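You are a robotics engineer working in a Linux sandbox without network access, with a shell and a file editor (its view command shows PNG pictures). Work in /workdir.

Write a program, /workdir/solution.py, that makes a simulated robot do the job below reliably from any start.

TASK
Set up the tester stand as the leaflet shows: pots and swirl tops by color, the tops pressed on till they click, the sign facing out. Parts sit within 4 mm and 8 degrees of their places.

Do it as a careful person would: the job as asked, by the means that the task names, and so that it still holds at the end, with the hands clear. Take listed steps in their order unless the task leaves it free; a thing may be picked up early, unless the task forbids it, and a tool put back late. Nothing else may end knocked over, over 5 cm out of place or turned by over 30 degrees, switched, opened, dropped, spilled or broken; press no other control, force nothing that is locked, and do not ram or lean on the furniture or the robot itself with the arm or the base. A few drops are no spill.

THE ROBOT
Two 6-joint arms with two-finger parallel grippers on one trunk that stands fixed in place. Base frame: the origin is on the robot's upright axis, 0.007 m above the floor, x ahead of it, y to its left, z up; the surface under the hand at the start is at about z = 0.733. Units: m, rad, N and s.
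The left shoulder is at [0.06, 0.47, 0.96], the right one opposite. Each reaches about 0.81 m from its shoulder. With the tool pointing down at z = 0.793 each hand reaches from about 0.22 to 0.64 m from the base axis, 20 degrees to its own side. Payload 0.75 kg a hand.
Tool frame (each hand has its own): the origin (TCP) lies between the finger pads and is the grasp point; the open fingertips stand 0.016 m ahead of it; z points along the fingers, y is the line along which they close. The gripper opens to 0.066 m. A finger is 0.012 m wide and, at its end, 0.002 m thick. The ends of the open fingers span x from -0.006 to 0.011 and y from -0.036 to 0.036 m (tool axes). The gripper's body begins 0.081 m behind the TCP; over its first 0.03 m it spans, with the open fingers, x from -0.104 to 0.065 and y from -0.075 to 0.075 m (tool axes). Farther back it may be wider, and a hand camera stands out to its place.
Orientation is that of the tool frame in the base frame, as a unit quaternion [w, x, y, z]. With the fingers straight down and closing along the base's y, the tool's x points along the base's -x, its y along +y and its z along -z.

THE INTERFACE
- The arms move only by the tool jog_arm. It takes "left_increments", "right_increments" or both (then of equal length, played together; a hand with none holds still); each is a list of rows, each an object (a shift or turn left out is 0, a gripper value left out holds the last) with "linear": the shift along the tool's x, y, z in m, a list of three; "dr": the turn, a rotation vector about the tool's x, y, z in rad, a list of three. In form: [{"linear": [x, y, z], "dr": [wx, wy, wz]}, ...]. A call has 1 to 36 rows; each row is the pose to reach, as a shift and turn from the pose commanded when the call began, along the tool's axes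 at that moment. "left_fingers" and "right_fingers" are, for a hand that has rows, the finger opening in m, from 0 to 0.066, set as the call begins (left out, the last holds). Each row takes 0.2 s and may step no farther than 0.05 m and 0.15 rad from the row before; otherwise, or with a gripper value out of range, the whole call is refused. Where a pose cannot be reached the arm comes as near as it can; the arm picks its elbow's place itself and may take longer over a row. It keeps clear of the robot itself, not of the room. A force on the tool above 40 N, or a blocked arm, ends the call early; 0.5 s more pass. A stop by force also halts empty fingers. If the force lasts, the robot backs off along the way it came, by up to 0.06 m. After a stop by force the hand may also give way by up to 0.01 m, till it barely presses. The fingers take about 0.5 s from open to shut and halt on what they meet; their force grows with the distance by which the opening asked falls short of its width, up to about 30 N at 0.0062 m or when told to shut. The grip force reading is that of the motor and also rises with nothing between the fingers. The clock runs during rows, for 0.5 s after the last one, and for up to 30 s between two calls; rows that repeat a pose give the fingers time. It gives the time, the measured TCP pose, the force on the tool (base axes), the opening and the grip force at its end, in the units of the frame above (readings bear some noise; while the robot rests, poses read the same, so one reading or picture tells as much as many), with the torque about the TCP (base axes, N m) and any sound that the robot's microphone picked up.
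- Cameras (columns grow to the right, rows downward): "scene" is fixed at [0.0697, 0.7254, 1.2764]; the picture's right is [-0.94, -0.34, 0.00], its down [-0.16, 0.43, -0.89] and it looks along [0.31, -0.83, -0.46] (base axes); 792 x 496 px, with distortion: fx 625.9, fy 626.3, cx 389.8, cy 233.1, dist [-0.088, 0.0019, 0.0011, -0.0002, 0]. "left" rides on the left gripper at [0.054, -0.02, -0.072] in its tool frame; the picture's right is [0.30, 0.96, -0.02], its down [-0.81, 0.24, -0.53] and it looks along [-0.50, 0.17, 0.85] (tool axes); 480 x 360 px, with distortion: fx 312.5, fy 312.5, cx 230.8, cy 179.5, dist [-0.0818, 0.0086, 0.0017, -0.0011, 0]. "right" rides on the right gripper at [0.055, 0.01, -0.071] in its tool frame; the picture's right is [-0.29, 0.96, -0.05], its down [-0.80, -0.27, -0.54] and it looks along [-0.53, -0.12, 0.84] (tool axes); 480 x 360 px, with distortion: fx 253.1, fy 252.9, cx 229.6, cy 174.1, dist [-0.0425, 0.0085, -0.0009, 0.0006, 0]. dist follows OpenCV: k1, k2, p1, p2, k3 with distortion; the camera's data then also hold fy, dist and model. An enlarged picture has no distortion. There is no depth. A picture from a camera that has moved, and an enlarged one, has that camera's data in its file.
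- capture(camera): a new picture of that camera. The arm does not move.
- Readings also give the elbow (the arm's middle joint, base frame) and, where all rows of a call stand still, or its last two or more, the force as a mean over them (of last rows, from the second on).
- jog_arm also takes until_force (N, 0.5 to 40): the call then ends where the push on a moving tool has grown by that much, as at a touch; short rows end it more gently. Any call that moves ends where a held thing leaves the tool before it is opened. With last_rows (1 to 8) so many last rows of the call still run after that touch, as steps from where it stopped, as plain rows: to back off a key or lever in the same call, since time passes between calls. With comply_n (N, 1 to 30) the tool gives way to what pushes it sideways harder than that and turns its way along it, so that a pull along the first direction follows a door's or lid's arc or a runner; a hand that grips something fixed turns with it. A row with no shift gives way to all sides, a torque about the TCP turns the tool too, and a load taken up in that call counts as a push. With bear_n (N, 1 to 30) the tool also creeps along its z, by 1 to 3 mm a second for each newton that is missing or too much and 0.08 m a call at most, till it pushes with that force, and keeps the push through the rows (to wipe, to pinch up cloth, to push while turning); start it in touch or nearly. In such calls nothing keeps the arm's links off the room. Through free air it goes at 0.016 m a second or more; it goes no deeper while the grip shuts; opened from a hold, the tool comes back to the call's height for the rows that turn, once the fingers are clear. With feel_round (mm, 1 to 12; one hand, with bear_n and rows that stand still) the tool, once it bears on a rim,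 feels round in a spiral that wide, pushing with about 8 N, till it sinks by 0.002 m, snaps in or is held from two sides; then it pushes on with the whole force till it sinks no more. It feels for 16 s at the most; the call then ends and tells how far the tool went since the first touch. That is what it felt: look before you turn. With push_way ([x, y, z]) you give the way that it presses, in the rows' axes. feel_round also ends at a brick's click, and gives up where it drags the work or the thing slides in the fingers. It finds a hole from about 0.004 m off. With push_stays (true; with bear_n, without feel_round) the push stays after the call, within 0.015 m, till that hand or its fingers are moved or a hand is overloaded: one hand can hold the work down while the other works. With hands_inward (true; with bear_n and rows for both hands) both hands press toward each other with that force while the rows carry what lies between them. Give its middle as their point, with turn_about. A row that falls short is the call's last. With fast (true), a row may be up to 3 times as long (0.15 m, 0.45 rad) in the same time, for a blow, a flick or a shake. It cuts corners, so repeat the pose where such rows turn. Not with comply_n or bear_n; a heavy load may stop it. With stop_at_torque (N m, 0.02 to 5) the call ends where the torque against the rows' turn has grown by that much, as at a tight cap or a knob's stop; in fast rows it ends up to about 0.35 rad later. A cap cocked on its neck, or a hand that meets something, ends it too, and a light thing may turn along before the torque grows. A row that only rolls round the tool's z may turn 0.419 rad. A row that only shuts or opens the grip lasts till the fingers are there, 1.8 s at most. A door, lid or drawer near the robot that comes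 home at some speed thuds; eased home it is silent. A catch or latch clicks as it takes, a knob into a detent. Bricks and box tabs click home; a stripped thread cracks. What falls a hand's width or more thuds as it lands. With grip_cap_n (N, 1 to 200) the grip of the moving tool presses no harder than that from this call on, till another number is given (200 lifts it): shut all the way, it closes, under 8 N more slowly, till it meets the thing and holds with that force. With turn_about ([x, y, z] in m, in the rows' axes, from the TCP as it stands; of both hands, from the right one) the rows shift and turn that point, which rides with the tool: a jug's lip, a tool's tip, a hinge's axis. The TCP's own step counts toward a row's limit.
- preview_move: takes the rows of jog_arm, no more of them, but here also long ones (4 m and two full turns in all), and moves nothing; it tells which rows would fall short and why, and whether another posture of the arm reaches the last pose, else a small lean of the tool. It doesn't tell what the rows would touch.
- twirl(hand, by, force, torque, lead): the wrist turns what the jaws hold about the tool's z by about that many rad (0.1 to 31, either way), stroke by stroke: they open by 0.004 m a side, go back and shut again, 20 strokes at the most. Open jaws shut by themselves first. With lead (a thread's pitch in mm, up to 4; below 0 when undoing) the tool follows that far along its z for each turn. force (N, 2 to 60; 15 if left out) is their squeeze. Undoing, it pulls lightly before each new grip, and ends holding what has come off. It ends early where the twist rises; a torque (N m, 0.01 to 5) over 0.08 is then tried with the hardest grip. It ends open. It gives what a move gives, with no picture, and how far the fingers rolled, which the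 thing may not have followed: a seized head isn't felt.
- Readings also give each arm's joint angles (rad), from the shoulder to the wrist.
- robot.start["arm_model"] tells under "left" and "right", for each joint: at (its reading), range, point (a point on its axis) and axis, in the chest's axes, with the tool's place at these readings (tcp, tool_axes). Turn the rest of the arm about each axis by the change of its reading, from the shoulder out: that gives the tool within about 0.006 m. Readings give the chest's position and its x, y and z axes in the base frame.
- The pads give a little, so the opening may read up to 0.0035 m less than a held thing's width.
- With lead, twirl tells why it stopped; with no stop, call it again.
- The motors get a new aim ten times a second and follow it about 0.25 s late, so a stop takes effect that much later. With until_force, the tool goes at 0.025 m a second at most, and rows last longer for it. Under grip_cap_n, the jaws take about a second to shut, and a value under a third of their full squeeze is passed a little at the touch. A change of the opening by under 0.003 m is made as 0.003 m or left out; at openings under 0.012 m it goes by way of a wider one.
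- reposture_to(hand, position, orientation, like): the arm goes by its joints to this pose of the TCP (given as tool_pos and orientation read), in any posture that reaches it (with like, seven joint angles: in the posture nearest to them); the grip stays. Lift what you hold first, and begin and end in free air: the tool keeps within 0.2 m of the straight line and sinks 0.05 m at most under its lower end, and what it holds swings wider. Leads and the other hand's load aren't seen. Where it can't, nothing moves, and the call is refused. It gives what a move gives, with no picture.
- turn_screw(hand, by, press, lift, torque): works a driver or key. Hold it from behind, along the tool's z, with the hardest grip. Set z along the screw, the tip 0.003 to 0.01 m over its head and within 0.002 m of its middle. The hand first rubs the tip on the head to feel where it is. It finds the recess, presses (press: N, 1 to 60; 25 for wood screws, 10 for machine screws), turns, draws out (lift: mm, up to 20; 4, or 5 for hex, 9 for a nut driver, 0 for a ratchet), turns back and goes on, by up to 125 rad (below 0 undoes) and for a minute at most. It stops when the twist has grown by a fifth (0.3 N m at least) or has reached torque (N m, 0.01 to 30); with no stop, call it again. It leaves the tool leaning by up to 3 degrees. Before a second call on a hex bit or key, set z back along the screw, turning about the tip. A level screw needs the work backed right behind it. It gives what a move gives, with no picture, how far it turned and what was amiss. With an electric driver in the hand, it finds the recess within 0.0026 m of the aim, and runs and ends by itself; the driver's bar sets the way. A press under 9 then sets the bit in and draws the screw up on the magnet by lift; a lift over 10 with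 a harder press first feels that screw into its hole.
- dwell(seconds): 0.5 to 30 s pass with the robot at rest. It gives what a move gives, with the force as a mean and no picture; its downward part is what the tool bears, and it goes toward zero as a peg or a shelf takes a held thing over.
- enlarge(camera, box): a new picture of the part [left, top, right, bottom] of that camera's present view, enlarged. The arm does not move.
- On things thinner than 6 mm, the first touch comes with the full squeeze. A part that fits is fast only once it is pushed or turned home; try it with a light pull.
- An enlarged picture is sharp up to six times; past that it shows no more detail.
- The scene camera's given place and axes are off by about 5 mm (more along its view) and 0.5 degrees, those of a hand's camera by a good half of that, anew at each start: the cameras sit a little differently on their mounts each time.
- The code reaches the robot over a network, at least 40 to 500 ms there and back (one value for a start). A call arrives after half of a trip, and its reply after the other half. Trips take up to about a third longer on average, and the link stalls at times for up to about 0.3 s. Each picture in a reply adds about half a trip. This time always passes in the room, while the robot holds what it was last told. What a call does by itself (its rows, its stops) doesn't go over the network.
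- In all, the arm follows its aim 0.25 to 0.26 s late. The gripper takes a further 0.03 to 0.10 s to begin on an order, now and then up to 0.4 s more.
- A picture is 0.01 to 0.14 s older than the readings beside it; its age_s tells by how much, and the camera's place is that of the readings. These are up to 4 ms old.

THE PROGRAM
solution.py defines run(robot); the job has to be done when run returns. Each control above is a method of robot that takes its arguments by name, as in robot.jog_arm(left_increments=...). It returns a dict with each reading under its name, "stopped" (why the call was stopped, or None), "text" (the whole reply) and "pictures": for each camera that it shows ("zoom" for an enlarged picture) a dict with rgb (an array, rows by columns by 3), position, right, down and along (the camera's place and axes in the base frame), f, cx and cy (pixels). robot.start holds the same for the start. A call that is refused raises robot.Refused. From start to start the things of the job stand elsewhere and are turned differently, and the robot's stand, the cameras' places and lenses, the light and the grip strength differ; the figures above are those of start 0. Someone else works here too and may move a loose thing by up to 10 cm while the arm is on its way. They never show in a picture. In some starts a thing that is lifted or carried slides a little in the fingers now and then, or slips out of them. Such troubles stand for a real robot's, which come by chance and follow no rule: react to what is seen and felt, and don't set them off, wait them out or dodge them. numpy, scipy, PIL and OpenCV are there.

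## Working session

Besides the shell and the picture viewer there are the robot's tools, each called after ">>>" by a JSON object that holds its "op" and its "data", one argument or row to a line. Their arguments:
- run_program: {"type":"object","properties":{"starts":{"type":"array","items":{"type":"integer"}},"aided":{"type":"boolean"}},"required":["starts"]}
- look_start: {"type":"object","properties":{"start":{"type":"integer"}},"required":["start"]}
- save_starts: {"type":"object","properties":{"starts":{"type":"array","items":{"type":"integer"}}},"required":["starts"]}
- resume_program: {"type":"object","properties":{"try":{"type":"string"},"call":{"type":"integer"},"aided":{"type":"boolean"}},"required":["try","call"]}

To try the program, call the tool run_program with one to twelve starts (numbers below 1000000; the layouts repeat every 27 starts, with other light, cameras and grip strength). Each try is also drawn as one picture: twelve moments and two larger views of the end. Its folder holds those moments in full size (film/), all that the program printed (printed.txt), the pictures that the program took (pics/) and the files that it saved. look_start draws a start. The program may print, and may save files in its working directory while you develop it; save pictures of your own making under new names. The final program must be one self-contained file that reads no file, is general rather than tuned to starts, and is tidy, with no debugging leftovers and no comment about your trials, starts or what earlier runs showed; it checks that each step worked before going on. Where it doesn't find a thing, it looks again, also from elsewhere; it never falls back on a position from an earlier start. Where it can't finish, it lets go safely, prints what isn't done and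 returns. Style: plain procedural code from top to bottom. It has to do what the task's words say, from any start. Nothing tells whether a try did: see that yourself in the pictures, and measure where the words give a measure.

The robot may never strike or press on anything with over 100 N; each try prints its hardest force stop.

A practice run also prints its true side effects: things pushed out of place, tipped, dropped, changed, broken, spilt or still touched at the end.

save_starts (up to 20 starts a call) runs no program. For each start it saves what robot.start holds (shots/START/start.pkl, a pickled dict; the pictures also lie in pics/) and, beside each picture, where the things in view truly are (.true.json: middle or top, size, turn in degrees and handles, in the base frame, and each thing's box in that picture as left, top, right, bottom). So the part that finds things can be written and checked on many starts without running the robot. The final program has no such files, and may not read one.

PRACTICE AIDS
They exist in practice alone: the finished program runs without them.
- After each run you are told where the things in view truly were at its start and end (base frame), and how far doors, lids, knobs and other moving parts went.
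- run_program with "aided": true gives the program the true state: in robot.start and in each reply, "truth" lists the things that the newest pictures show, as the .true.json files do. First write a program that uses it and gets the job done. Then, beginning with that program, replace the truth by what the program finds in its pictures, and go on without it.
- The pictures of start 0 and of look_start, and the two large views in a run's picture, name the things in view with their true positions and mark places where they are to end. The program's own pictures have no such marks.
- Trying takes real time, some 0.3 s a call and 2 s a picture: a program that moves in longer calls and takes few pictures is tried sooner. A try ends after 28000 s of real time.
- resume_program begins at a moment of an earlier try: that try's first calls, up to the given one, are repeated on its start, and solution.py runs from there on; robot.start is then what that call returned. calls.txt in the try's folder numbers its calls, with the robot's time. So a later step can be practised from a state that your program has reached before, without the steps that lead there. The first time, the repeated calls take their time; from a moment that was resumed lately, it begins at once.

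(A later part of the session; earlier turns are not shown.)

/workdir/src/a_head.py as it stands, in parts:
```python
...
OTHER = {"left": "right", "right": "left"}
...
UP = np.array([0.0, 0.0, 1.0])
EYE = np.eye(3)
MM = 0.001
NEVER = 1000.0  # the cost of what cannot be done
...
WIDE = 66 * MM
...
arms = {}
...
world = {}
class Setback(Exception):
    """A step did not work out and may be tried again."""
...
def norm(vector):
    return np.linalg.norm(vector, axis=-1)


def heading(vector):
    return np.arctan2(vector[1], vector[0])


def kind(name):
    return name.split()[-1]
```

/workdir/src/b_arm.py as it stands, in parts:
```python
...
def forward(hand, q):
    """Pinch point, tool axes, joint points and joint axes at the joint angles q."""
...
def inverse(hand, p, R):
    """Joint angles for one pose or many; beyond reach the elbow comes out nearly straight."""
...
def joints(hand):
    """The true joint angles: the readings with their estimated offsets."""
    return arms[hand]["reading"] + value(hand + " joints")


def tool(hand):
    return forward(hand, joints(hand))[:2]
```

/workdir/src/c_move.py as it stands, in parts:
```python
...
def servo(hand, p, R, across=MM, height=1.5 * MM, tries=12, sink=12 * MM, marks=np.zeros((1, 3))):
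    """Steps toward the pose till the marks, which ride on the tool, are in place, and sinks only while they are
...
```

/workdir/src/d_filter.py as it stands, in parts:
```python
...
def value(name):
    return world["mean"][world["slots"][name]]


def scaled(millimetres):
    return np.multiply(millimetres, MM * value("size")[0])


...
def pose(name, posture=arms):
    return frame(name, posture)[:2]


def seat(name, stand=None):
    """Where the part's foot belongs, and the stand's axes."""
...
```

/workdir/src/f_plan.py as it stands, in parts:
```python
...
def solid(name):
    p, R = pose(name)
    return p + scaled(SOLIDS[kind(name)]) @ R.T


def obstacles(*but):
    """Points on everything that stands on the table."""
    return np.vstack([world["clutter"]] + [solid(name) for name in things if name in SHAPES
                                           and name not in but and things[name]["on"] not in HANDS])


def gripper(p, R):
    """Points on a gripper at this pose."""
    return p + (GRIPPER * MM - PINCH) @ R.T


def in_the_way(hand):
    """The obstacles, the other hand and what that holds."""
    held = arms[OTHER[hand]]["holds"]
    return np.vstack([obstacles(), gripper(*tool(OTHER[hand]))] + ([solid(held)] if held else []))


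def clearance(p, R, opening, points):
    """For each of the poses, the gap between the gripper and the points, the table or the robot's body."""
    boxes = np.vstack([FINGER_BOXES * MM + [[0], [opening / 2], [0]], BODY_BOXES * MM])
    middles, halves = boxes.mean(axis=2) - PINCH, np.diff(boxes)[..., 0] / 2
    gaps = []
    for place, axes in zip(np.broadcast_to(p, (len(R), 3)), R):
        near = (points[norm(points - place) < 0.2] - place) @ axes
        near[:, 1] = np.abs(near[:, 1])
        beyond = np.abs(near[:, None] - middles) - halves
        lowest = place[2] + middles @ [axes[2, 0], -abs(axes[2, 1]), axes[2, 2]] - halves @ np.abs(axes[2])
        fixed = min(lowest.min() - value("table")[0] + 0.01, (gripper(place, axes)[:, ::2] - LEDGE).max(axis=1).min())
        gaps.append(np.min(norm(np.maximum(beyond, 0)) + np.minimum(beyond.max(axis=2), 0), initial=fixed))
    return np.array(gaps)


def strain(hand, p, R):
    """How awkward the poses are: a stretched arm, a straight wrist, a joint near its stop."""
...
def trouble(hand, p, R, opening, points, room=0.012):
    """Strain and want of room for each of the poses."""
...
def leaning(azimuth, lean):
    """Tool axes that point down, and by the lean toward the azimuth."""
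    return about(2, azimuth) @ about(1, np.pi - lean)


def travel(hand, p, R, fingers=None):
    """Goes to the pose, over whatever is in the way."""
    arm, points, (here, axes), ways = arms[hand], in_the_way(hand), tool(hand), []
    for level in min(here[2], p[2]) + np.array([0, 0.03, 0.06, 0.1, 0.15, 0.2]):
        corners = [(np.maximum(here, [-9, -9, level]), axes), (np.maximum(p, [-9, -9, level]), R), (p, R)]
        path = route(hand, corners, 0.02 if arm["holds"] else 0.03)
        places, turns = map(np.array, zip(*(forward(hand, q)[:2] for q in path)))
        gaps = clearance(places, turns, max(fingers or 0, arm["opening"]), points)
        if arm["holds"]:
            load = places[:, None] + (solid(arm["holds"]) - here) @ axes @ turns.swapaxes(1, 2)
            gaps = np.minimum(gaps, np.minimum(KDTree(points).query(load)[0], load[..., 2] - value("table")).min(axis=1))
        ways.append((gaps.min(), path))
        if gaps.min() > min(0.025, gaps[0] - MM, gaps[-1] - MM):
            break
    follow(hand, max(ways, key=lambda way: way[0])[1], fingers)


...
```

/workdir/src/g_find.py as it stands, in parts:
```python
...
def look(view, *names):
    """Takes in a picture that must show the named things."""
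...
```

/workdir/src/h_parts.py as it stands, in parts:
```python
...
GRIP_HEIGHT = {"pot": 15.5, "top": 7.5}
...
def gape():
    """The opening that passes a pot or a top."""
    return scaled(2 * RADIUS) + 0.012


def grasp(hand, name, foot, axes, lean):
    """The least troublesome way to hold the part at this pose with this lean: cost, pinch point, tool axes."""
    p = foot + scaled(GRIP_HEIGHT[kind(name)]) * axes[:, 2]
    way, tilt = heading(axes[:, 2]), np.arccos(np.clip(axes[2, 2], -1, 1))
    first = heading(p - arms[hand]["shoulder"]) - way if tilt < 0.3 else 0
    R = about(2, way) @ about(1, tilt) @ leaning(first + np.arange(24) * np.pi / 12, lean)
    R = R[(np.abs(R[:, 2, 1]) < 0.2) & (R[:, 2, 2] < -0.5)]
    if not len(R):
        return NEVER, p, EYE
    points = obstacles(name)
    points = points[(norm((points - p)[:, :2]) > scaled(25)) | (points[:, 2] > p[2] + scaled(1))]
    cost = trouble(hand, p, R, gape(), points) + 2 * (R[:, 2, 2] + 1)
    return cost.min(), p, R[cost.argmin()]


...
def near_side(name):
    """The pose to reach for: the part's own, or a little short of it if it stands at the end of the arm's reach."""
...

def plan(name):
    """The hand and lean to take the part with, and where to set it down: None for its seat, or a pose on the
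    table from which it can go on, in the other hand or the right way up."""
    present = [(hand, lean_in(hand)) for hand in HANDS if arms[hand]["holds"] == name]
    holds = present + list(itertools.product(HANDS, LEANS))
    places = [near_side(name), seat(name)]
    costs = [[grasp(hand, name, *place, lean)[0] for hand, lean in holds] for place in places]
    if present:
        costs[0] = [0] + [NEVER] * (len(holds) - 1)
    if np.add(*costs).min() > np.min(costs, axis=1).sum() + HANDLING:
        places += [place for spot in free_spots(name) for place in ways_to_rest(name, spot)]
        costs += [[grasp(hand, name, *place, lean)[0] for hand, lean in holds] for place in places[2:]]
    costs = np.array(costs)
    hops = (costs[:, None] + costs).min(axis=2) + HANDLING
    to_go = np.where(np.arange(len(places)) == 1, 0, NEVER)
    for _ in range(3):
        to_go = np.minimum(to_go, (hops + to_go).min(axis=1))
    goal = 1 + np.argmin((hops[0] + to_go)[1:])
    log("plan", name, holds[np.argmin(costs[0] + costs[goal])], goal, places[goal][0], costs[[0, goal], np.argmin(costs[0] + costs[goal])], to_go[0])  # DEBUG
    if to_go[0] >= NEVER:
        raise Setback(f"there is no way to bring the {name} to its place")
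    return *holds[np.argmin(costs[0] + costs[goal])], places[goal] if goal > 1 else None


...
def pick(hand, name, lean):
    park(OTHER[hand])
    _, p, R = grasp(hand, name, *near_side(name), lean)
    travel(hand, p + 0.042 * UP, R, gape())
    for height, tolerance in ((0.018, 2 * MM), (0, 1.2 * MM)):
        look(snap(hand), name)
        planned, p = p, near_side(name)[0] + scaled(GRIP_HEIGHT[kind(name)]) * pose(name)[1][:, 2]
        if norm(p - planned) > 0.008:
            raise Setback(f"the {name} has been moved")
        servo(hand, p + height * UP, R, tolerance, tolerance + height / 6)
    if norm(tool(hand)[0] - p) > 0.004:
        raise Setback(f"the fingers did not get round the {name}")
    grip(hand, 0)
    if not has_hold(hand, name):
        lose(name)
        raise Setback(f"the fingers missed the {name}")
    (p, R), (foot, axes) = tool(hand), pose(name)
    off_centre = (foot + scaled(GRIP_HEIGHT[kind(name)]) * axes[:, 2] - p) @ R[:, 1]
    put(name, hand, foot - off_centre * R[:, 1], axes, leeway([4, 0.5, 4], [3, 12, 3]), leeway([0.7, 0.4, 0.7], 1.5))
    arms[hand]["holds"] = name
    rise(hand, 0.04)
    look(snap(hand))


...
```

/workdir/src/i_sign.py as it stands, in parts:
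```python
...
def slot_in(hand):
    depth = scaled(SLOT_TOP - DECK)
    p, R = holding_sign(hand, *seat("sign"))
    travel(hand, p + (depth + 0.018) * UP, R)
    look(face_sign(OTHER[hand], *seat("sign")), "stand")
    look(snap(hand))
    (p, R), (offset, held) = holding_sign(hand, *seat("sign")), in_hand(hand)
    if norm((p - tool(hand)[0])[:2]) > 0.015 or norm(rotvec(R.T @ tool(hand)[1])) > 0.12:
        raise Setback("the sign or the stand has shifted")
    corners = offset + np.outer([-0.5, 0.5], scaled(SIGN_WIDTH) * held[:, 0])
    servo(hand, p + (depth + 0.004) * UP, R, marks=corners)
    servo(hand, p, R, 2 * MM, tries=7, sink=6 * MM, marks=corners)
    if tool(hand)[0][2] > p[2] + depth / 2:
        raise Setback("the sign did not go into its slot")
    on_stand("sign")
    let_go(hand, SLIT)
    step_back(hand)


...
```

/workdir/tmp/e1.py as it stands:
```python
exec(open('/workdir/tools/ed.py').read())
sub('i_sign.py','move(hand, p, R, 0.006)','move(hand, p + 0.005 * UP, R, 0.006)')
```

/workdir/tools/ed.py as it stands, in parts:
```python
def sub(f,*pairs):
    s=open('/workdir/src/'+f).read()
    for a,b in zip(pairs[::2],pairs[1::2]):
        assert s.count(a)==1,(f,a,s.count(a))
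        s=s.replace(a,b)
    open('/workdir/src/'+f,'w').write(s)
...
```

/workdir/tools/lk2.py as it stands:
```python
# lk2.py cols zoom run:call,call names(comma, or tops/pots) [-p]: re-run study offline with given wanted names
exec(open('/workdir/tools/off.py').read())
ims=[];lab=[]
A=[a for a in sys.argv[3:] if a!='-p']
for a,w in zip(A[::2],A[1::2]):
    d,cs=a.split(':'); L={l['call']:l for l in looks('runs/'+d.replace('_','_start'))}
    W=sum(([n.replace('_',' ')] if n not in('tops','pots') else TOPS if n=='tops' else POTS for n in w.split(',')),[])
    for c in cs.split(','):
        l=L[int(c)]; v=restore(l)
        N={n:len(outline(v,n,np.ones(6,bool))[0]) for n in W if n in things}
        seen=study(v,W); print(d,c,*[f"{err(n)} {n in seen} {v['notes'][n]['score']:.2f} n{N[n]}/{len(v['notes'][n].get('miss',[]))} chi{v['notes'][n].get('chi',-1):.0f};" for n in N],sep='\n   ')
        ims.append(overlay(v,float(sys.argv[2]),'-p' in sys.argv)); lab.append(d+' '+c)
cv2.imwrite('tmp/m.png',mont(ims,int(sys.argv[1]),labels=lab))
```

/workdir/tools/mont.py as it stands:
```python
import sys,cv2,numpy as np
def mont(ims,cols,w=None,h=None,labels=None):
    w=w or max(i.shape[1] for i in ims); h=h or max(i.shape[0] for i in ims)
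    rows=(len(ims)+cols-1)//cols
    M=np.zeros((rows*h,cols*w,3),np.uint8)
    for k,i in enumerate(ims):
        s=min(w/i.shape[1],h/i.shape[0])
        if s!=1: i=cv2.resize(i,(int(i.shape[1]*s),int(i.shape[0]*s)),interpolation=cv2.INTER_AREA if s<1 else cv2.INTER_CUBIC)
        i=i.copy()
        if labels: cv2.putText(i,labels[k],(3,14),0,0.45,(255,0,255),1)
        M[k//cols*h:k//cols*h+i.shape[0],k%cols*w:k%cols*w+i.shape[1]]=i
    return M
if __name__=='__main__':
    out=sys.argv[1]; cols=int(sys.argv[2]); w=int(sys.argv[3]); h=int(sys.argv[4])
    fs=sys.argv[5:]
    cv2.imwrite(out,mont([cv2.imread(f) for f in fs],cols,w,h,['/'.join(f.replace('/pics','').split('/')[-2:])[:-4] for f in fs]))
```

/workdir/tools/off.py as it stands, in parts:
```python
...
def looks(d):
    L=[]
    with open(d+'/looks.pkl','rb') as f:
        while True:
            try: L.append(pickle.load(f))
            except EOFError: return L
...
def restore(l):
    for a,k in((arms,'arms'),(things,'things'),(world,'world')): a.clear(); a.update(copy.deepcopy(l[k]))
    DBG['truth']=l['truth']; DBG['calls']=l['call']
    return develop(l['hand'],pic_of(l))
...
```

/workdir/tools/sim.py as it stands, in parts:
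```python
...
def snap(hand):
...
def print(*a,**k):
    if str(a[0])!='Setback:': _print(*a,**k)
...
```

```bash
cd /workdir && awk '$1>=344 && $1<=353' runs/032_start64/moves.txt | cut -c1-170; grep -h "would meet\|out of reach" runs/0*/out.txt | grep EVENT | sed 's/.*approached as far as the arm can.: .//' | sed 's/row [0-9]*//g; s/short by.*//' | sort | uniq -c | sort -rn | head; grep -l "other arm" runs/0*/out.txt; cat src/g_find.py | sed -n 150,264p
```

```text
345 538.8 left [ 312.2  443.  1005.4] [ -7. -14.   4.  -1.  -4. -10.] [ 3.1 -0.5  0.6] 0.066 0.0 [-0.11 -0.14  1.85  0.    1.41 -0.1 ]
346 544.9 right [438.2 -39.5 882. ] [  1.  -4. -14.   1.   5.  -1.] [1.  1.1 1.2] 0.0018 31.5 [ 0.97  0.96  0.78 -0.31  1.31 -1.81]
347 551.3 left [235.3 -42.1 958.7] [  2.   5.  60.   4. -92. -47.] [ 0.1 -2.7  1.9] 0.066 0.1 [-1.43  0.8   0.86  0.53  1.43 -1.47]
348 552.5 left [235.3 -43.6 958.1] [  0. -22. -10.   0.   6.   2.] [ 0.7 -3.  -0.9] 0.066 0.0 [-1.43  0.8   0.86  0.53  1.42 -1.47]
349 554.4 left [235.2 -43.3 995.4] [  1. -18. -32.  -4.  16.  23.] [ 0.3  1.2 -1.9] 0.066 0.0 [-1.43  0.79  0.75  0.52  1.52 -1.43]
350 555.4 left [234.1 -43.  989.8] [-0. -6. -6.  6.  2. -6.] [-0.6 -0.1  1.1] 0.066 0.0 [-1.43  0.8   0.76  0.52  1.52 -1.42]
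351 556.5 right [437.9 -39.2 881.2] [ -1. -24.  -8.  -0.  -1.  -0.] [2.3 2.  0.2] 0.0018 32.2 [ 0.97  0.96  0.78 -0.31  1.3  -1.81]
352 557.6 right [437.3 -41.  894.4] [  0. -49. -84.   7.  72. -31.] [ 1.   0.  -1.7] 0.0018 32.8 [ 0.97  0.95  0.76 -0.31  1.34 -1.82]
353 558.6 right [437.5 -40.7 895.9] [ -0. -21.  -7.   0.  -2.   4.] [-0.8 -0.2 -2.5] 0.0018 32.2 [ 0.97  0.95  0.76 -0.31  1.34 -1.83]
     10  (: the arm would meet the other arm; 
runs/032_start64/out.txt
    if not find("stand", views):
        raise Setback("the stand is nowhere to be seen")
    for view in views:
        study(view, [view["camera"].replace("camera", "fingers")])
    world["lost"] = {name: pose("stand")[0] for name in PARTS if not find(name, views)}
    spreads.update({name: things[name]["slack"] for name in things})
    for name, spread in spreads.items():
        believe(name, value(name), spread)
    for view in views:
        study(view, [view["camera"].replace("camera", "fingers")])
    world.update(field=cv2.convexHull(np.float32(obstacles()[:, :2])), home=pose("stand"))
    map_clutter(views)
    log("stock", value("table"), value("size"), *[err(n) for n in ("stand", "sign")], list(world["lost"]))  # DEBUG


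def sweep(shift=0):
    """Pictures of the whole table by each hand in turn."""
    views = []
    for hand in HANDS:
        park(OTHER[hand])
        for x, y, distance, turn, lean in ((0.58, 0.33, 0.42, 0, 0), (0.55, 0.22, 0.36, 50, 0), (0.34, 0.28, 0.4, 20, -20),
                                           (0.45, 0, 0.38, 0, -10), (0.47, 0.05, 0.3, -40, 20), (0.47, 0, 0.3, 40, 10)):
            target = np.r_[x + shift, (y + shift) * SIDE[hand], value("table")]
            views.append(aim(hand, target, distance, turn * SIDE[hand], lean))
    return views


def nearer_hand(p):
    return min(HANDS, key=lambda hand: norm(p - arms[hand]["shoulder"]) + bool(arms[hand]["holds"]))


def lose(name):
    """Notes that the thing has to be looked for."""
    world["lost"][name] = pose(name)[0]
    if name != "stand":
        del things[name]


def search(name):
    """Looks round the place where the thing was last, and then all over the table."""
    last, views = np.r_[world["lost"][name][:2], value("table")], []
    hand, found = nearer_hand(last), False
    world["searches"].append(name)
    if world["searches"].count(name) % 3:
        park(OTHER[hand])
        views = [aim(hand, last, 0.3, turn, -5) for turn in (-30, 30)]
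        found = find(name, views, True, 0.81)
    if not found:
        views += sweep(0.02 * (len(world["searches"]) % 3 - 1))
        if not find(name, views, True):
            raise Setback(f"the {name} is nowhere to be seen")
    for view in views:
        study(view, [name])
    del world["lost"][name]
    if name != "stand" and in_place(name):
        on_stand(name)
    world["clutter"] = world["clutter"][norm(world["clutter"][:, None] - solid(name)).min(axis=1) > 0.025]
    log("found", err(name))  # DEBUG


def look(view, *names):
    """Takes in a picture that must show the named things."""
    held = [arm["holds"] for arm in arms.values() if arm["holds"] in POTS + TOPS]
    for name in held:
        doubt(name, leeway([0.4, 0.1, 0.4], [0.3, 1, 0.3]))
    seen = study(view, [*names, *held])
    log("look", *[f"{err(n)} {n in seen} {view['notes'][n]['score']:.2f} chi{view['notes'][n].get('chi', -1):.0f};" for n in [*names, *held]], [n for n in ("stand", "sign") if n in seen and n not in names])  # DEBUG
    for name in names:
        if is_seated(name) and not (name in seen and in_place(name)):
            check_seats([name])
            raise Setback(f"the {name} needed a second look")
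        if name not in seen:
            lose(name)
            raise Setback(f"the {name} is not where it was")


def facing(hand, foot, axes):
    """The turn of the hand, in degrees, that lets its camera see the print of a sign at this pose."""
    askew = np.degrees(heading(about(2, -heading(foot - arms[hand]["shoulder"])) @ axes[:, 1]))
    return (askew - np.clip(askew, -35, 35)) * (abs(askew) < 145)


def in_place(name):
    (p, R), (foot, axes) = pose(name), seat(name)
    return norm(p - foot) < 3.5 * MM and R[2, 2] > np.cos(np.radians(7)) and (name != "sign" or R[:, 1] @ axes[:, 1] > 0.99)


def views_of_seat(name):
    foot, axes = seat(name)
    hands = sorted(HANDS, key=lambda hand: norm(foot - 0.3 * axes[:, 1] * (name == "sign") - arms[hand]["shoulder"]))
    for hand, turn in itertools.product(hands, (0, 30)):
        if not arms[hand]["holds"]:
            park(OTHER[hand])
            yield aim(hand, foot + 0.03 * UP, 0.26, turn * SIDE[hand] + facing(hand, foot, axes) * is_seated("sign"), 10)


def check_seats(names, views=()):
    """Looks, from several sides if need be, whether the parts sit right; one that doesn't is to be done anew."""
    seen = set()
    while names:
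        name = names[-1]
        for view in itertools.chain(views, views_of_seat(name)):
            seen.update(study(view, ["stand", *names]))
            log("check", "stand" in seen, *[f"{err(n)} {n in seen} {view['notes'][n]['score']:.2f} off{np.round((pose(n)[0] - seat(n)[0]) @ seat(n)[1] * 1000, 1)};" for n in names[::-1]])  # DEBUG
            names = [each for each in names if not (seen >= {"stand", each} and in_place(each))]
            if name not in names:
                break
        else:
            if seen >= {"stand", name}:
                on_table(name, *pose(name))
            else:
                lose(name if "stand" in seen else "stand")
            raise Setback(f"the {name} is not seen to sit right")
```

```bash
cd /workdir && grep -n "" runs/032_start57/out.txt | sed -n '/plan sign/,$p' | grep -v " pull " | cut -c1-200 | head -50; echo; grep -n "SETBACK\|EVENT.*stopped\|thud" runs/032_start66/out.txt | cut -c1-220
```

```text
161:[532 #330] plan sign 16 [('right', 42, 18, 0), ('left', -42, -50, 0)] take 12.7 rest 11.0
162:[541 #332] servo ok 1 [-0.3  0.7 -3.7] turn [ 0.2 -0.2  0.2] F [ 1.3 -0.4  1.6]
163:[546 #336] servo ok 4 [ 0.8 -0.3 -0.5] turn [ 0.1 -0.8 -0.2] F [ 8.2  0.7 -0.6]
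172:[558 #345] plan sign 0 [('right', 42, 18, 0), ('left', -42, -50, 0)] take 0.0 rest 11.0
173:[558 #345] deeper 3.6386166039876877 [ 0.619 -0.345  0.82 ] [ 0.673 -0.338  0.89 ]
174:[564 #347] deeper [ 2.   0.6 12. ] [-1.  -0.7  9.6]
175:[566 #348] deeper [-0.7 -0.5  4.6] [ 1.6 -0.3  1. ] 0.0063
176:[567 #349] servo ok 1 [0.5 1.  2.2] turn [ 0.1  0.  -0. ] F [-7.  -0.7  0.5]
177:[582 #356] pinch on sign [True, True] [44.015 -0.954 81.922] -17.779991739126032 sign err[0.8, 0.7, -1.8] tilt 33.2/33 yaw0.4
178:[587 #357] plan sign 0 [('right', 42, 18, 0), ('left', -42, -50, 0)] take 0.0 rest 11.0
179:[599 #361] servo ok 2 [-2.  -0.3  0.3] turn [-0.7 -0.  -0.7] F [0.2 0.2 1.3]
180:[603 #364] servo ok 3 [0.2 0.2 0. ] turn [-0.9 -0.   0.1] F [0.  0.  1.3]
181:[625 #374] pinch on sign [True, True] [-41.71   -0.398  77.506] 49.17912754912785 sign err[0.8, 1.2, 0.2] tilt 55.1/55 yaw0.1
182:[630 #375] plan sign 0 [('left', -42, -50, 0)] take 0.0 rest 3.7
183:[640 #378] look stand err[-0.6, 2.1, -0.6] tilt 0.0/0 yaw0.2 True 0.92 chi0; ['sign']
184:[640 #379] look ['stand', 'sign']
185:[647 #384] servo ok 5 [-0.2  0.1 -1. ] turn [-0.2 -0.2 -0.1] F [-2.6  6.8 -0.3]
186:[654 #391] servo FAILED 7 [ -2.1   1.2 -20.4] turn [ 0.   0.4 -0.3] F [-0.9  2.8 11.6]
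187:[654 #391] SETBACK sign the sign did not go into its slot
188:[678 #401] pinch on sign [True, True] [-41.328  -0.222  77.861] 49.3637254513277 sign err[0.2, 1.3, 0.3] tilt 54.6/55 yaw0.6
189:[683 #402] plan sign 0 [('left', -42, -50, 0)] take 0.0 rest 3.7
190:[693 #405] look stand err[-0.6, 2.1, -0.6] tilt 0.0/0 yaw0.2 True 0.92 chi0; ['sign']
191:[693 #406] look ['stand']
192:[699 #410] servo ok 4 [-0.3  0.4 -1.1] turn [ 0.1 -0.2 -0.3] F [ 1.5 -6.8 -2.3]
193:[706 #417] servo FAILED 7 [ -2.1   1.2 -20.1] turn [ 0.1  0.5 -0.1] F [-0.4 -2.4 13. ]
194:[706 #417] SETBACK sign the sign did not go into its slot
195:[730 #427] pinch on sign [True, True] [-41.186  -0.098  77.965] 49.56130308390205 sign err[0.7, 0.9, 0.4] tilt 54.6/55 yaw0.2
196:[735 #428] plan sign 0 [('left', -42, -50, 0)] take 0.0 rest 3.7
197:[745 #431] look stand err[-0.5, 2.0, -0.6] tilt 0.0/0 yaw0.2 True 0.92 chi0; []
198:[745 #432] look ['stand']
199:[754 #438] servo ok 6 [ 0.  -0.  -1.2] turn [-0.  -0.2 -0.1] F [-0.1  0.4 -2. ]
200:[761 #445] servo FAILED 7 [-0.5  2.  -3. ] turn [-0.1  0.3 -0.1] F [-0.8 -2.4  8.7]
201:[774 #451] check True sign err[-0.8, 1.3, -0.7] tilt 1.2/1 yaw0.5 True 0.86 off[ 0.3 -0.5 -0.1]; blue top err[-0.8, 2.7, -0.9] tilt 0.2/0 False 0.00 off[-0.5 -0.2 -0.2]; green top err[-0.1, 2.3, -
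202:[776 #453] check True blue top err[-0.6, 2.7, -0.9] tilt 0.3/0 True 0.93 off[-0.4 -0.3 -0.3];

19:[89 #39] EVENT right {'stopped': 'stopped in row 6 (right hand): the held thing left the tool; the commanded pose is now the measured one'}
20:[89 #39] SETBACK blue pot the right arm was stopped: stopped in row 6 (right hand): the held thing left the tool; the commanded pose is now the measured one
23:[150 #73] SETBACK blue pot the blue pot is nowhere to be seen
57:[266 #151] SETBACK yellow pot the yellow pot is not where it was
96:[394 #239] EVENT right {'stopped': 'stopped in row 6 (right hand): the held thing left the tool; the commanded pose is now the measured one'}
97:[394 #239] SETBACK blue top the right arm was stopped: stopped in row 6 (right hand): the held thing left the tool; the commanded pose is now the measured one
```

```bash
cd /workdir; python3 tools/lk2.py 2 1.5 032_57:378,379,431,432 stand,sign; awk '$1>=380 && $1<=392' runs/032_start57/moves.txt | cut -c1-170; awk '$1>=437 && $1<=446' runs/032_start57/moves.txt | cut -c1-170
```

```text
032_57
   378
   stand err[-0.6, 2.1, -0.6] tilt 0.0/0 yaw0.2 True 0.92 n145/144 chi0;
   sign err[-0.1, 1.7, 0.3] tilt 0.6/0 yaw-0.2 True 0.91 n41/41 chi10;
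032_57
   379
   stand err[-0.5, 2.0, -0.6] tilt 0.0/0 yaw0.2 True 0.90 n28/28 chi5;
   sign err[-0.1, 1.7, 0.2] tilt 0.5/0 yaw-0.4 True 0.75 n23/23 chi2;
032_57
   431
   stand err[-0.5, 2.0, -0.6] tilt 0.0/0 yaw0.2 True 0.92 n157/157 chi0;
   sign err[-0.5, 2.9, -0.7] tilt 1.9/2 yaw0.1 True 0.88 n51/44 chi159;
032_57
   432
   stand err[-0.5, 2.0, -0.6] tilt 0.0/0 yaw0.2 True 0.90 n29/28 chi2;
   sign err[-2.0, 1.5, 3.6] tilt 0.5/2 yaw0.0 False 0.74 n24/23 chi-1;
380 642.5 left [434.9 -28.4 864.9] [  4. -11.  -2.   7.   0.  -7.] [-0.5 -0.7  1.7] 0.002 32.4 [-1.18  1.27  0.44  0.86  1.41 -1.62]
381 643.9 left [434.4 -25.8 865.6] [  0. -38. -12.  11.   4.  -4.] [ 3.5 -8.  -1.7] 0.002 32.3 [-1.18  1.26  0.45  0.86  1.42 -1.62]
382 644.9 left [435.7 -28.6 872.5] [ -1. -30.  -1.  13.  -6.  -5.] [-1.5  2.5 -1.4] 0.002 32.1 [-1.18  1.26  0.44  0.86  1.41 -1.63]
383 646.1 left [435.1 -25.8 867.4] [ -1.  -9. -14.  12.   7.   3.] [-1.4  3.9  0.7] 0.002 32.0 [-1.18  1.26  0.46  0.86  1.41 -1.62]
384 647.3 left [435.7 -27.  868.6] [ -1. -21.   0.  12. -10. -12.] [-2.6  6.8 -0.3] 0.002 31.9 [-1.18  1.26  0.44  0.86  1.42 -1.62]
385 648.5 left [436.5 -28.4 864.8] [-0. -9. -4.  6. -3. -6.] [-2.7  5.3  3. ] 0.002 32.3 [-1.18  1.27  0.44  0.87  1.41 -1.63]
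386 649.5 left [436.2 -29.5 864.7] [ 2. -5. -1. -9.  1. -7.] [-0.3 -3.5  7.8] 0.002 31.8 [-1.18  1.27  0.45  0.88  1.4  -1.64]
387 650.4 left [436.2 -28.4 864.7] [  6.  -6.   8. -13.   1. -10.] [-0.9  2.5  6.4] 0.002 31.8 [-1.18  1.27  0.44  0.88  1.41 -1.64]
388 651.4 left [436.6 -28.8 864.5] [  5.  -3.  10. -16.  -4.  -6.] [ 0.6 -4.1 10.9] 0.002 32.3 [-1.18  1.27  0.44  0.88  1.41 -1.64]
389 652.4 left [436.6 -27.9 864.5] [  3.  -4.  22. -17.  -9.  -4.] [-1.   4.4  7.8] 0.002 31.9 [-1.18  1.28  0.43  0.87  1.41 -1.64]
390 653.4 left [436.9 -28.5 864.5] [  1.   1.  19. -21.  -7.  -2.] [ 0.4 -3.2 12.7] 0.002 32.0 [-1.18  1.28  0.44  0.87  1.41 -1.64]
391 654.4 left [436.8 -27.9 864.4] [  1.   4.  21. -24.  -7.  -5.] [-0.9  2.8 11.6] 0.002 31.5 [-1.18  1.28  0.44  0.87  1.41 -1.64]
392 656.1 left [436.9 -28.7 864.6] [  0. -25.  -6.   0.   0.  -2.] [ 0.6 -5.9  2.5] 0.002 31.7 [-1.18  1.28  0.44  0.87  1.41 -1.64]
437 752.2 left [435.2 -25.4 863.8] [ -2. -19. -16.   3.   6.   2.] [0.8 0.3 0.2] 0.002 32.1 [-1.18  1.26  0.48  0.88  1.4  -1.64]
438 753.6 left [435.5 -26.5 868.9] [ -2. -44.  -3.   9.  -6. -10.] [-0.1  0.4 -2. ] 0.002 32.3 [-1.18  1.26  0.46  0.87  1.41 -1.63]
439 755.2 left [435.6 -26.4 859. ] [ -0. -18.  -4.   7.  -5.  -4.] [-1.5  6.7  0.8] 0.002 32.1 [-1.18  1.28  0.46  0.88  1.4  -1.64]
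440 756.1 left [435.7 -26.5 853. ] [ -1. -15.  -3.   7.  -8.  -7.] [-2.5  4.8  1.2] 0.002 32.5 [-1.18  1.29  0.46  0.88  1.4  -1.65]
441 757.1 left [435.8 -27.  849.3] [ -0. -15.   3.   5. -13. -13.] [-4.   6.4  2.9] 0.002 32.4 [-1.18  1.3   0.45  0.88  1.4  -1.65]
442 758.0 left [435.8 -27.9 848.7] [  2. -12.   5.  -4. -15. -17.] [-3.8  6.3  5.8] 0.002 32.1 [-1.18  1.3   0.45  0.88  1.4  -1.65]
443 759.0 left [435.8 -28.2 847.9] [  5. -11.   5.  -9. -14. -19.] [-6.   7.4  6.8] 0.002 32.0 [-1.18  1.3   0.45  0.88  1.39 -1.66]
444 760.0 left [435.6 -28.3 847.6] [  6. -12.   9. -11. -16. -23.] [-5.4  7.5  5.9] 0.002 31.9 [-1.18  1.3   0.45  0.88  1.39 -1.66]
445 761.0 left [435.4 -28.6 847.2] [  8. -11.   3. -15. -11. -15.] [-0.8 -2.4  8.7] 0.0022 32.4 [-1.19  1.3   0.46  0.89  1.39 -1.67]
446 762.3 left [434.8 -27.9 847.4] [ -1. -25.  -4.   6.  -9.  -6.] [-0.1 -1.1  1.2] 0.002 31.2 [-1.18  1.3   0.46  0.88  1.39 -1.66]
```

View /workdir/tmp/m.png

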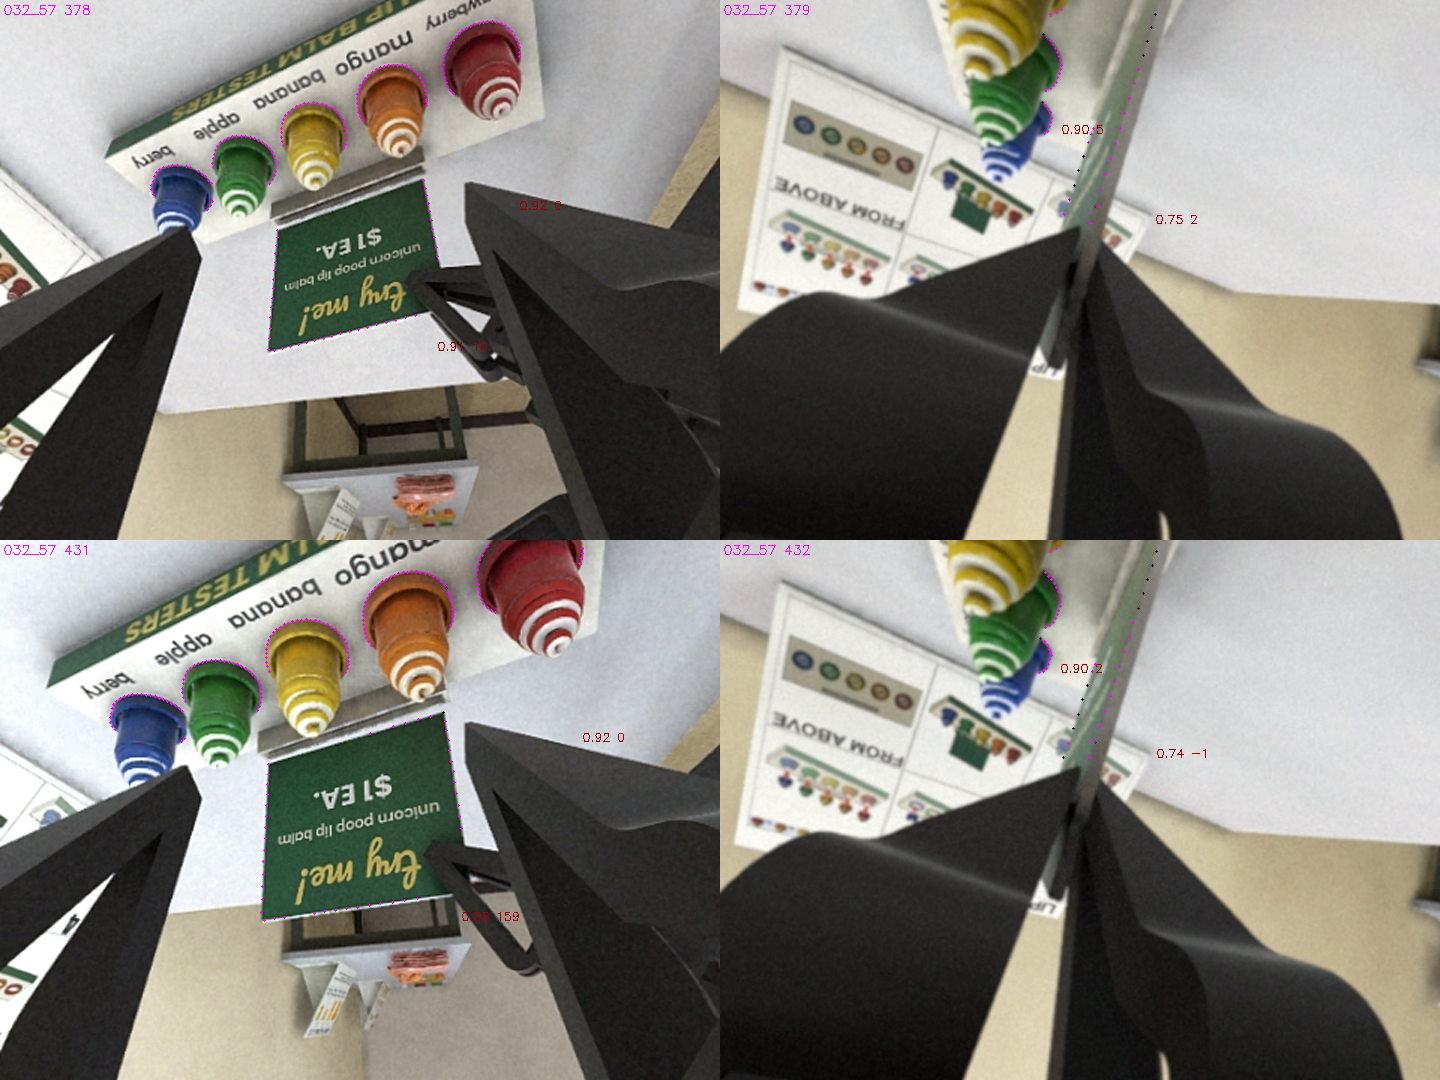

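```bash
cd /workdir && cat > tmp/links.py <<'E'
exec(open('/workdir/tools/off.py').read())
import re
L=looks('runs/032_start64'); restore(L[-1])
def links(hand,q):
    p,R,P,_=forward(hand,q)
    return np.vstack([np.linspace(P[1],P[2],12),np.linspace(P[2],P[4],12),np.linspace(P[4],p-0.09*R[:,2],8)]),gripper(p,R)
out=[]
for d in sorted(glob.glob('runs/02[5-9]_*'))+sorted(glob.glob('runs/03*')):
    q={}; best=(9,)
    try: lines=open(d+'/moves.txt').read().splitlines()
    except: continue
    for ln in lines:
        w=ln.split(); q[w[2]]=np.array([float(x) for x in re.findall(r'\[([^\]]*)\]',ln)[-1].split()])
        if len(q)==2:
            (a,ga),(b,gb)=links('left',q['left']),links('right',q['right'])
            dd=norm(a[:,None]-b); 
            if dd.min()<0.25:
                g=min(norm(ga[:,None]-b[:24]).min(),norm(gb[:,None]-a[:24]).min())
                best=min(best,(round(g,3),round(dd.min(),3),np.unravel_index(dd.argmin(),dd.shape),w[0]))
    out.append((best,d))
for b,d in sorted(out)[:14]: print(d,b)
E
python3 tmp/links.py | cut -c1-150
cat > tmp/g63.py <<'E'
exec(open('/workdir/tools/off.py').read())
L={l['call']:l for l in looks('runs/032_start63')}; restore(L[199])
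foot,axes=near_side('green top'); print(pose('green top')[0],foot,pose('sign')[0],np.degrees(heading(pose('sign')[1][:,0])),arms['right']['shoulder'],norm((foot-arms['right']['shoulder'])[:2]))
p=foot+scaled(7.5)*UP; first=heading(p-arms['right']['shoulder']); pts=obstacles('green top')
az=np.arange(-60,31,10)
print('az',az)
for lean in (20,28,36,45,55,62):
    R=leaning(first+np.radians(az),np.radians(lean))
    print(lean,'strain',np.round(strain('right',np.broadcast_to(p,(len(R),3)),R),1)); print('   sign',np.round(clearance(p,R,gape(),solid('sign'))*1000),'clut',np.round(clearance(p,R,gape(),world['clutter'])*1000))
E
python3 tmp/g63.py
```

```text
runs/032_start64 (np.float64(0.038), np.float64(0.148), (np.int64(31), np.int64(19)), '348')
runs/025_start37 (np.float64(0.065), np.float64(0.179), (np.int64(31), np.int64(19)), '417')
runs/028_start61 (np.float64(0.068), np.float64(0.171), (np.int64(31), np.int64(27)), '62')
runs/025_start38 (np.float64(0.07), np.float64(0.14), (np.int64(31), np.int64(29)), '316')
runs/026_start29 (np.float64(0.078), np.float64(0.174), (np.int64(31), np.int64(28)), '360')
runs/026_start34 (np.float64(0.078), np.float64(0.182), (np.int64(31), np.int64(27)), '381')
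runs/026_start32 (np.float64(0.08), np.float64(0.195), (np.int64(31), np.int64(27)), '335')
runs/032_start66 (np.float64(0.084), np.float64(0.182), (np.int64(31), np.int64(29)), '496')
runs/031_start66 (np.float64(0.087), np.float64(0.185), (np.int64(31), np.int64(28)), '104')
runs/032_start60 (np.float64(0.087), np.float64(0.194), (np.int64(31), np.int64(28)), '349')
runs/028_start66 (np.float64(0.087), np.float64(0.196), (np.int64(31), np.int64(26)), '53')
runs/028_start120 (np.float64(0.088), np.float64(0.194), (np.int64(31), np.int64(26)), '57')
runs/026_start39 (np.float64(0.09), np.float64(0.183), (np.int64(31), np.int64(28)), '403')
runs/032_start67 (np.float64(0.093), np.float64(0.19), (np.int64(31), np.int64(28)), '340')
[ 0.702 -0.111  0.747] [ 0.702 -0.111  0.747] [ 0.645 -0.265  0.752] -89.10305599432009 [ 0.06 -0.47  0.96] 0.7355499394520518
az [-60 -50 -40 -30 -20 -10   0  10  20  30]
20 strain [1000. 1000. 1000. 1000. 1000. 1000. 1000. 1000. 1000. 1000.]
   sign [13. 13. 13. 13.  2. 13. 12. -1.  3.  4.] clut [13. 13. 13. 13. 13. 13. 13. 13. 13. 13.]
28 strain [1000. 1000. 1000. 1000. 1000. 1000. 1000. 1000. 1000. 1000.]
   sign [12. 12. 12. 12.  1.  0.  7. -6. -6. -6.] clut [12. 12. 12. 12. 12. 12. 12. 12. 12. 12.]
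36 strain [1000. 1000. 1000. 1000. 1000. 1000. 1000. 1000. 1000. 1000.]
   sign [ 12.  12.  12.  12.   1. -10.  -2. -11. -16. -15.] clut [12. 12. 12. 12. 12. 12. 12. 12. 12. 12.]
45 strain [1000. 1000. 1000. 1000. 1000. 1000. 1000. 1000. 1000. 1000.]
   sign [ 11.  11.  11.  11.   1. -13. -12. -11. -27. -32.] clut [11. 11. 11. 11. 11. 11. 11. 11. 11. 11.]
55 strain [1000.  1000.  1000.  1000.  1000.     5.4    7.5    5.4 1000.  1000. ]
   sign [ 10.  10.  10.  10.   1. -13. -17. -11. -24. -36.] clut [10. 10. 10. 10. 10. 10. 10.  7.  9.  9.]
62 strain [1000.  1000.  1000.  1000.  1000.     5.9    7.7    5.9 1000.  1000. ]
   sign [ -2.  -2.  -2.  -2.  -2. -13. -23. -16. -21. -29.] clut [-2. -2. -2. -2. -2. -2. -2. -7. -5. -5.]
```

```bash
cd /workdir && cat >> tmp/g63.py <<'E'
print(arms['right']['limits'],value('right joints'),arms['right']['lengths'])
for lean in (45,55,60):
  for a in (0,-10,-15,-20,-25,-30):
    R=leaning(first+np.radians(a),np.radians(lean)); print(lean,a,inverse('right',p,R),np.round(clearance(p,R[None],gape(),solid('sign'))*1000))
E
python3 tmp/g63.py | tail -21; for s in 9 36; do grep -h "plan .* top\|plan .* pot" $(ls -d runs/*_start$s | tail -1)/out.txt | awk '{print $NF, $0}' | sort -rn | head -2 | cut -c1-160; done
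```

```text
   sign [ -2.  -2.  -2.  -2.  -2. -13. -23. -16. -21. -29.] clut [-2. -2. -2. -2. -2. -2. -2. -7. -5. -5.]
[[-3.054 -1.62  -0.161 -3.055 -1.833 -3.053]
 [ 3.055  1.417  2.911  3.054  2.198  3.055]] [ 0.01   0.004  0.002 -0.027 -0.02  -0.002] [0.306 0.3   0.2  ]
45 0 [ 0.51   1.426  0.471  0.     0.46  -0.   ] [-12.]
45 -10 [ 0.554  1.446  0.429 -0.316  0.515  0.433] [-13.]
45 -15 [ 0.575  1.474  0.371 -0.427  0.58   0.598] [-5.]
45 -20 [ 0.595  1.522  0.272 -0.498  0.672  0.719] [1.]
45 -25 [ 0.614  1.586  0.142 -0.542  0.782  0.805] [7.]
45 -30 [ 0.632  1.585  0.142 -0.608  0.84   0.925] [11.]
55 0 [ 0.51   1.361  0.71   0.     0.111 -0.   ] [-17.]
55 -10 [ 0.563  1.376  0.677 -0.929  0.233  1.047] [-13.]
55 -15 [ 0.589  1.396  0.634 -1.01   0.329  1.185] [-5.]
55 -20 [ 0.613  1.427  0.569 -1.023  0.433  1.251] [1.]
55 -25 [ 0.636  1.471  0.477 -1.003  0.544  1.277] [7.]
55 -30 [ 0.657  1.539  0.335 -0.961  0.67   1.269] [10.]
60 0 [ 0.51   1.356  0.78  -0.    -0.041  0.   ] [-23.]
60 -10 [ 0.567  1.371  0.748  1.511 -0.201 -1.392] [-13.]
60 -15 [ 0.595  1.39   0.706 -1.488  0.3    1.663] [-5.]
60 -20 [ 0.621  1.419  0.644 -1.381  0.402  1.607] [1.]
60 -25 [ 0.645  1.459  0.557 -1.286  0.51   1.559] [2.]
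60 -30 [ 0.668  1.519  0.433 -1.196  0.626  1.504] [2.]
38.46840057080685 [315 #194] plan green top ('right', np.float64(0.9599310885968813)) 1 [0.518 0.097 0.795] [28.246  6.222] 38.46840057080685
8.735176010713626 [246 #151] plan blue top ('right', np.float64(0.0)) 25 [ 0.32  -0.09   0.747] [0. 0.] 8.735176010713626ls: cannot access 'runs/*_start9': No such file or directory
grep: /out.txt: No such file or directory
```

```bash
cd /workdir && cat tools/ed.py
python3 - <<'E'
exec(open('tools/ed.py').read())
sub('src/f_plan.py',
'''    """The obstacles, the other hand and what that holds."""
    held = arms[OTHER[hand]]["holds"]
    return np.vstack([obstacles(), gripper(*tool(OTHER[hand]))] + ([solid(held)] if held else []))
''',
'''    """The obstacles, the other arm and what that holds."""
    held, (p, R, hinges, _) = arms[OTHER[hand]]["holds"], forward(OTHER[hand], joints(OTHER[hand]))
    forearm = np.linspace(hinges[2], hinges[4], 10) + 0.045 * np.vstack([EYE, -EYE])[:, None]
    return np.vstack([obstacles(), gripper(p, R), *forearm] + ([solid(held)] if held else []))
''',
'points[norm(points - place) < 0.2]','points[norm(points - place + 0.08 * axes[:, 2]) < 0.2]',
'''        ways.append((gaps.min(), path))
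        if gaps.min() > min(0.025, gaps[0] - MM, gaps[-1] - MM):
            break
''',
'''        wanted = np.min([gaps[end] - MM + 0.3 * norm((places - places[end])[:, :2]) for end in (0, -1)], axis=0)
        ways.append((np.min(gaps - np.minimum(wanted, 0.025)), path))
        if ways[-1][0] > 0:
            break
''')
sub('src/h_parts.py',
'def grasp(hand, name, foot, axes, lean):','def grasp(hand, name, foot, axes, lean, opening=None):',
'cost = trouble(hand, p, R, gape(), points) + 2','cost = trouble(hand, p, R, opening or gape(), points) + 2',
'''def plan(name):
''',
'''def first_grasp(hand, name, lean):
    """The grasp that takes the part up, and its opening. Short of room, the hand comes down off centre with its
    fingers wide open, and they draw the part in."""
    foot, axes = near_side(name)
    best = *grasp(hand, name, foot, axes, lean), gape()
    if 10 < best[0] < NEVER:
        for shift in (-0.011, 0.011):
            cost, p, R = grasp(hand, name, foot + shift * best[2][:, 1] * [1, 1, 0], axes, lean, WIDE)
            if cost + 6 < best[0] and abs(R[:, 1] @ best[2][:, 1]) > 0.95:
                return cost + 6, p, R, WIDE
    return best


def plan(name):
''',
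'''    places = [near_side(name), seat(name)]
    costs = [[grasp(hand, name, *place, lean)[0] for hand, lean in holds] for place in places]
    if present:
        costs[0] = [0] + [NEVER] * (len(holds) - 1)
''',
'''    places = [pose(name), seat(name)]
    costs = [[0] + [NEVER] * (len(holds) - 1) if present else [first_grasp(hand, name, lean)[0] for hand, lean in holds],
             [grasp(hand, name, *seat(name), lean)[0] for hand, lean in holds]]
''',
'''    _, p, R = grasp(hand, name, *near_side(name), lean)
    travel(hand, p + 0.042 * UP, R, gape())
    for height, tolerance in ((0.018, 2 * MM), (0, 1.2 * MM)):
        look(snap(hand), name)
        planned, p = p, near_side(name)[0] + scaled(GRIP_HEIGHT[kind(name)]) * pose(name)[1][:, 2]
        if norm(p - planned) > 0.008:
            raise Setback(f"the {name} has been moved")
''',
'''    _, p, R, opening = first_grasp(hand, name, lean)
    offset = p - waist(name, *near_side(name))
    travel(hand, p + 0.042 * UP, R, opening)
    for height, tolerance in ((0.018, 2 * MM), (0, 1.2 * MM)):
        look(snap(hand), name)
        planned, p = p, waist(name, *near_side(name)) + offset
        if norm(p - planned) > 0.008:
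            raise Setback(f"the {name} has been moved")
''',
'''    off_centre = (foot + scaled(GRIP_HEIGHT[kind(name)]) * axes[:, 2] - p) @ R[:, 1]
''','''    off_centre = (waist(name, foot, axes) - p) @ R[:, 1]
''',
'''def grasp(hand, name, foot''','''def waist(name, foot, axes):
    """Where the fingers hold the part."""
    return foot + scaled(GRIP_HEIGHT[kind(name)]) * axes[:, 2]


def grasp(hand, name, foot''',
'''    p = foot + scaled(GRIP_HEIGHT[kind(name)]) * axes[:, 2]
    way, tilt''','''    p = waist(name, foot, axes)
    way, tilt''')
sub('src/i_sign.py',
'''    servo(hand, p + (depth + 0.004) * UP, R, marks=corners)
    servo(hand, p, R, 2 * MM, tries=7, sink=6 * MM, marks=corners)
    if tool(hand)[0][2] > p[2] + depth / 2:
        raise Setback("the sign did not go into its slot")
''',
'''    for _ in range(4):
        servo(hand, p + (depth + 0.004) * UP, R, marks=corners)
        servo(hand, p + depth / 2 * UP, R, 2 * MM, 3 * MM, tries=3, sink=6 * MM, marks=corners)
        if tool(hand)[0][2] < p[2] + depth - 0.003:
            servo(hand, p, R, 2 * MM, tries=5, sink=6 * MM, marks=corners)
            break
    if tool(hand)[0][2] > p[2] + depth / 2:
        raise Setback("the sign did not go into its slot")
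''')
E
grep -n "waist" src/*.py | cut -c1-120
```

```text
def sub(f,*pairs):
    s=open('/workdir/src/'+f).read()
    for a,b in zip(pairs[::2],pairs[1::2]):
        assert s.count(a)==1,(f,a,s.count(a))
        s=s.replace(a,b)
    open('/workdir/src/'+f,'w').write(s)
def cut(f,a,b,new):
    s=open('/workdir/src/'+f).read(); i=s.index(a); j=s.index(b,i) if b else len(s)
    open('/workdir/src/'+f,'w').write(s[:i]+new+s[j:])
src/b_arm.py:25:    waist = np.arctan2(wrist[..., 1], wrist[..., 0])
src/b_arm.py:29:    W = np.swapaxes(about(2, waist) @ about(1, shoulder + elbow), -1, -2) @ R
src/b_arm.py:34:    return np.stack([waist, shoulder, elbow, roll, pitch, spin], -1)
src/e_see.py:44:    tip, waist = grid([-1.2, 8.7], [-0.1, 1.7], [16]), grid([-10.3, 14.3], [2.4, 13.2], [-10])
src/e_see.py:48:            for level, rough, *ends in ((1, 0.2, tip, waist), (1, 0, waist, root), (-1, 0, root, base))]Traceback (most recent call last):
  File "<stdin>", line 2, in <module>
  File "<string>", line 2, in sub
FileNotFoundError: [Errno 2] No such file or directory: '/workdir/src/src/f_plan.py'
```

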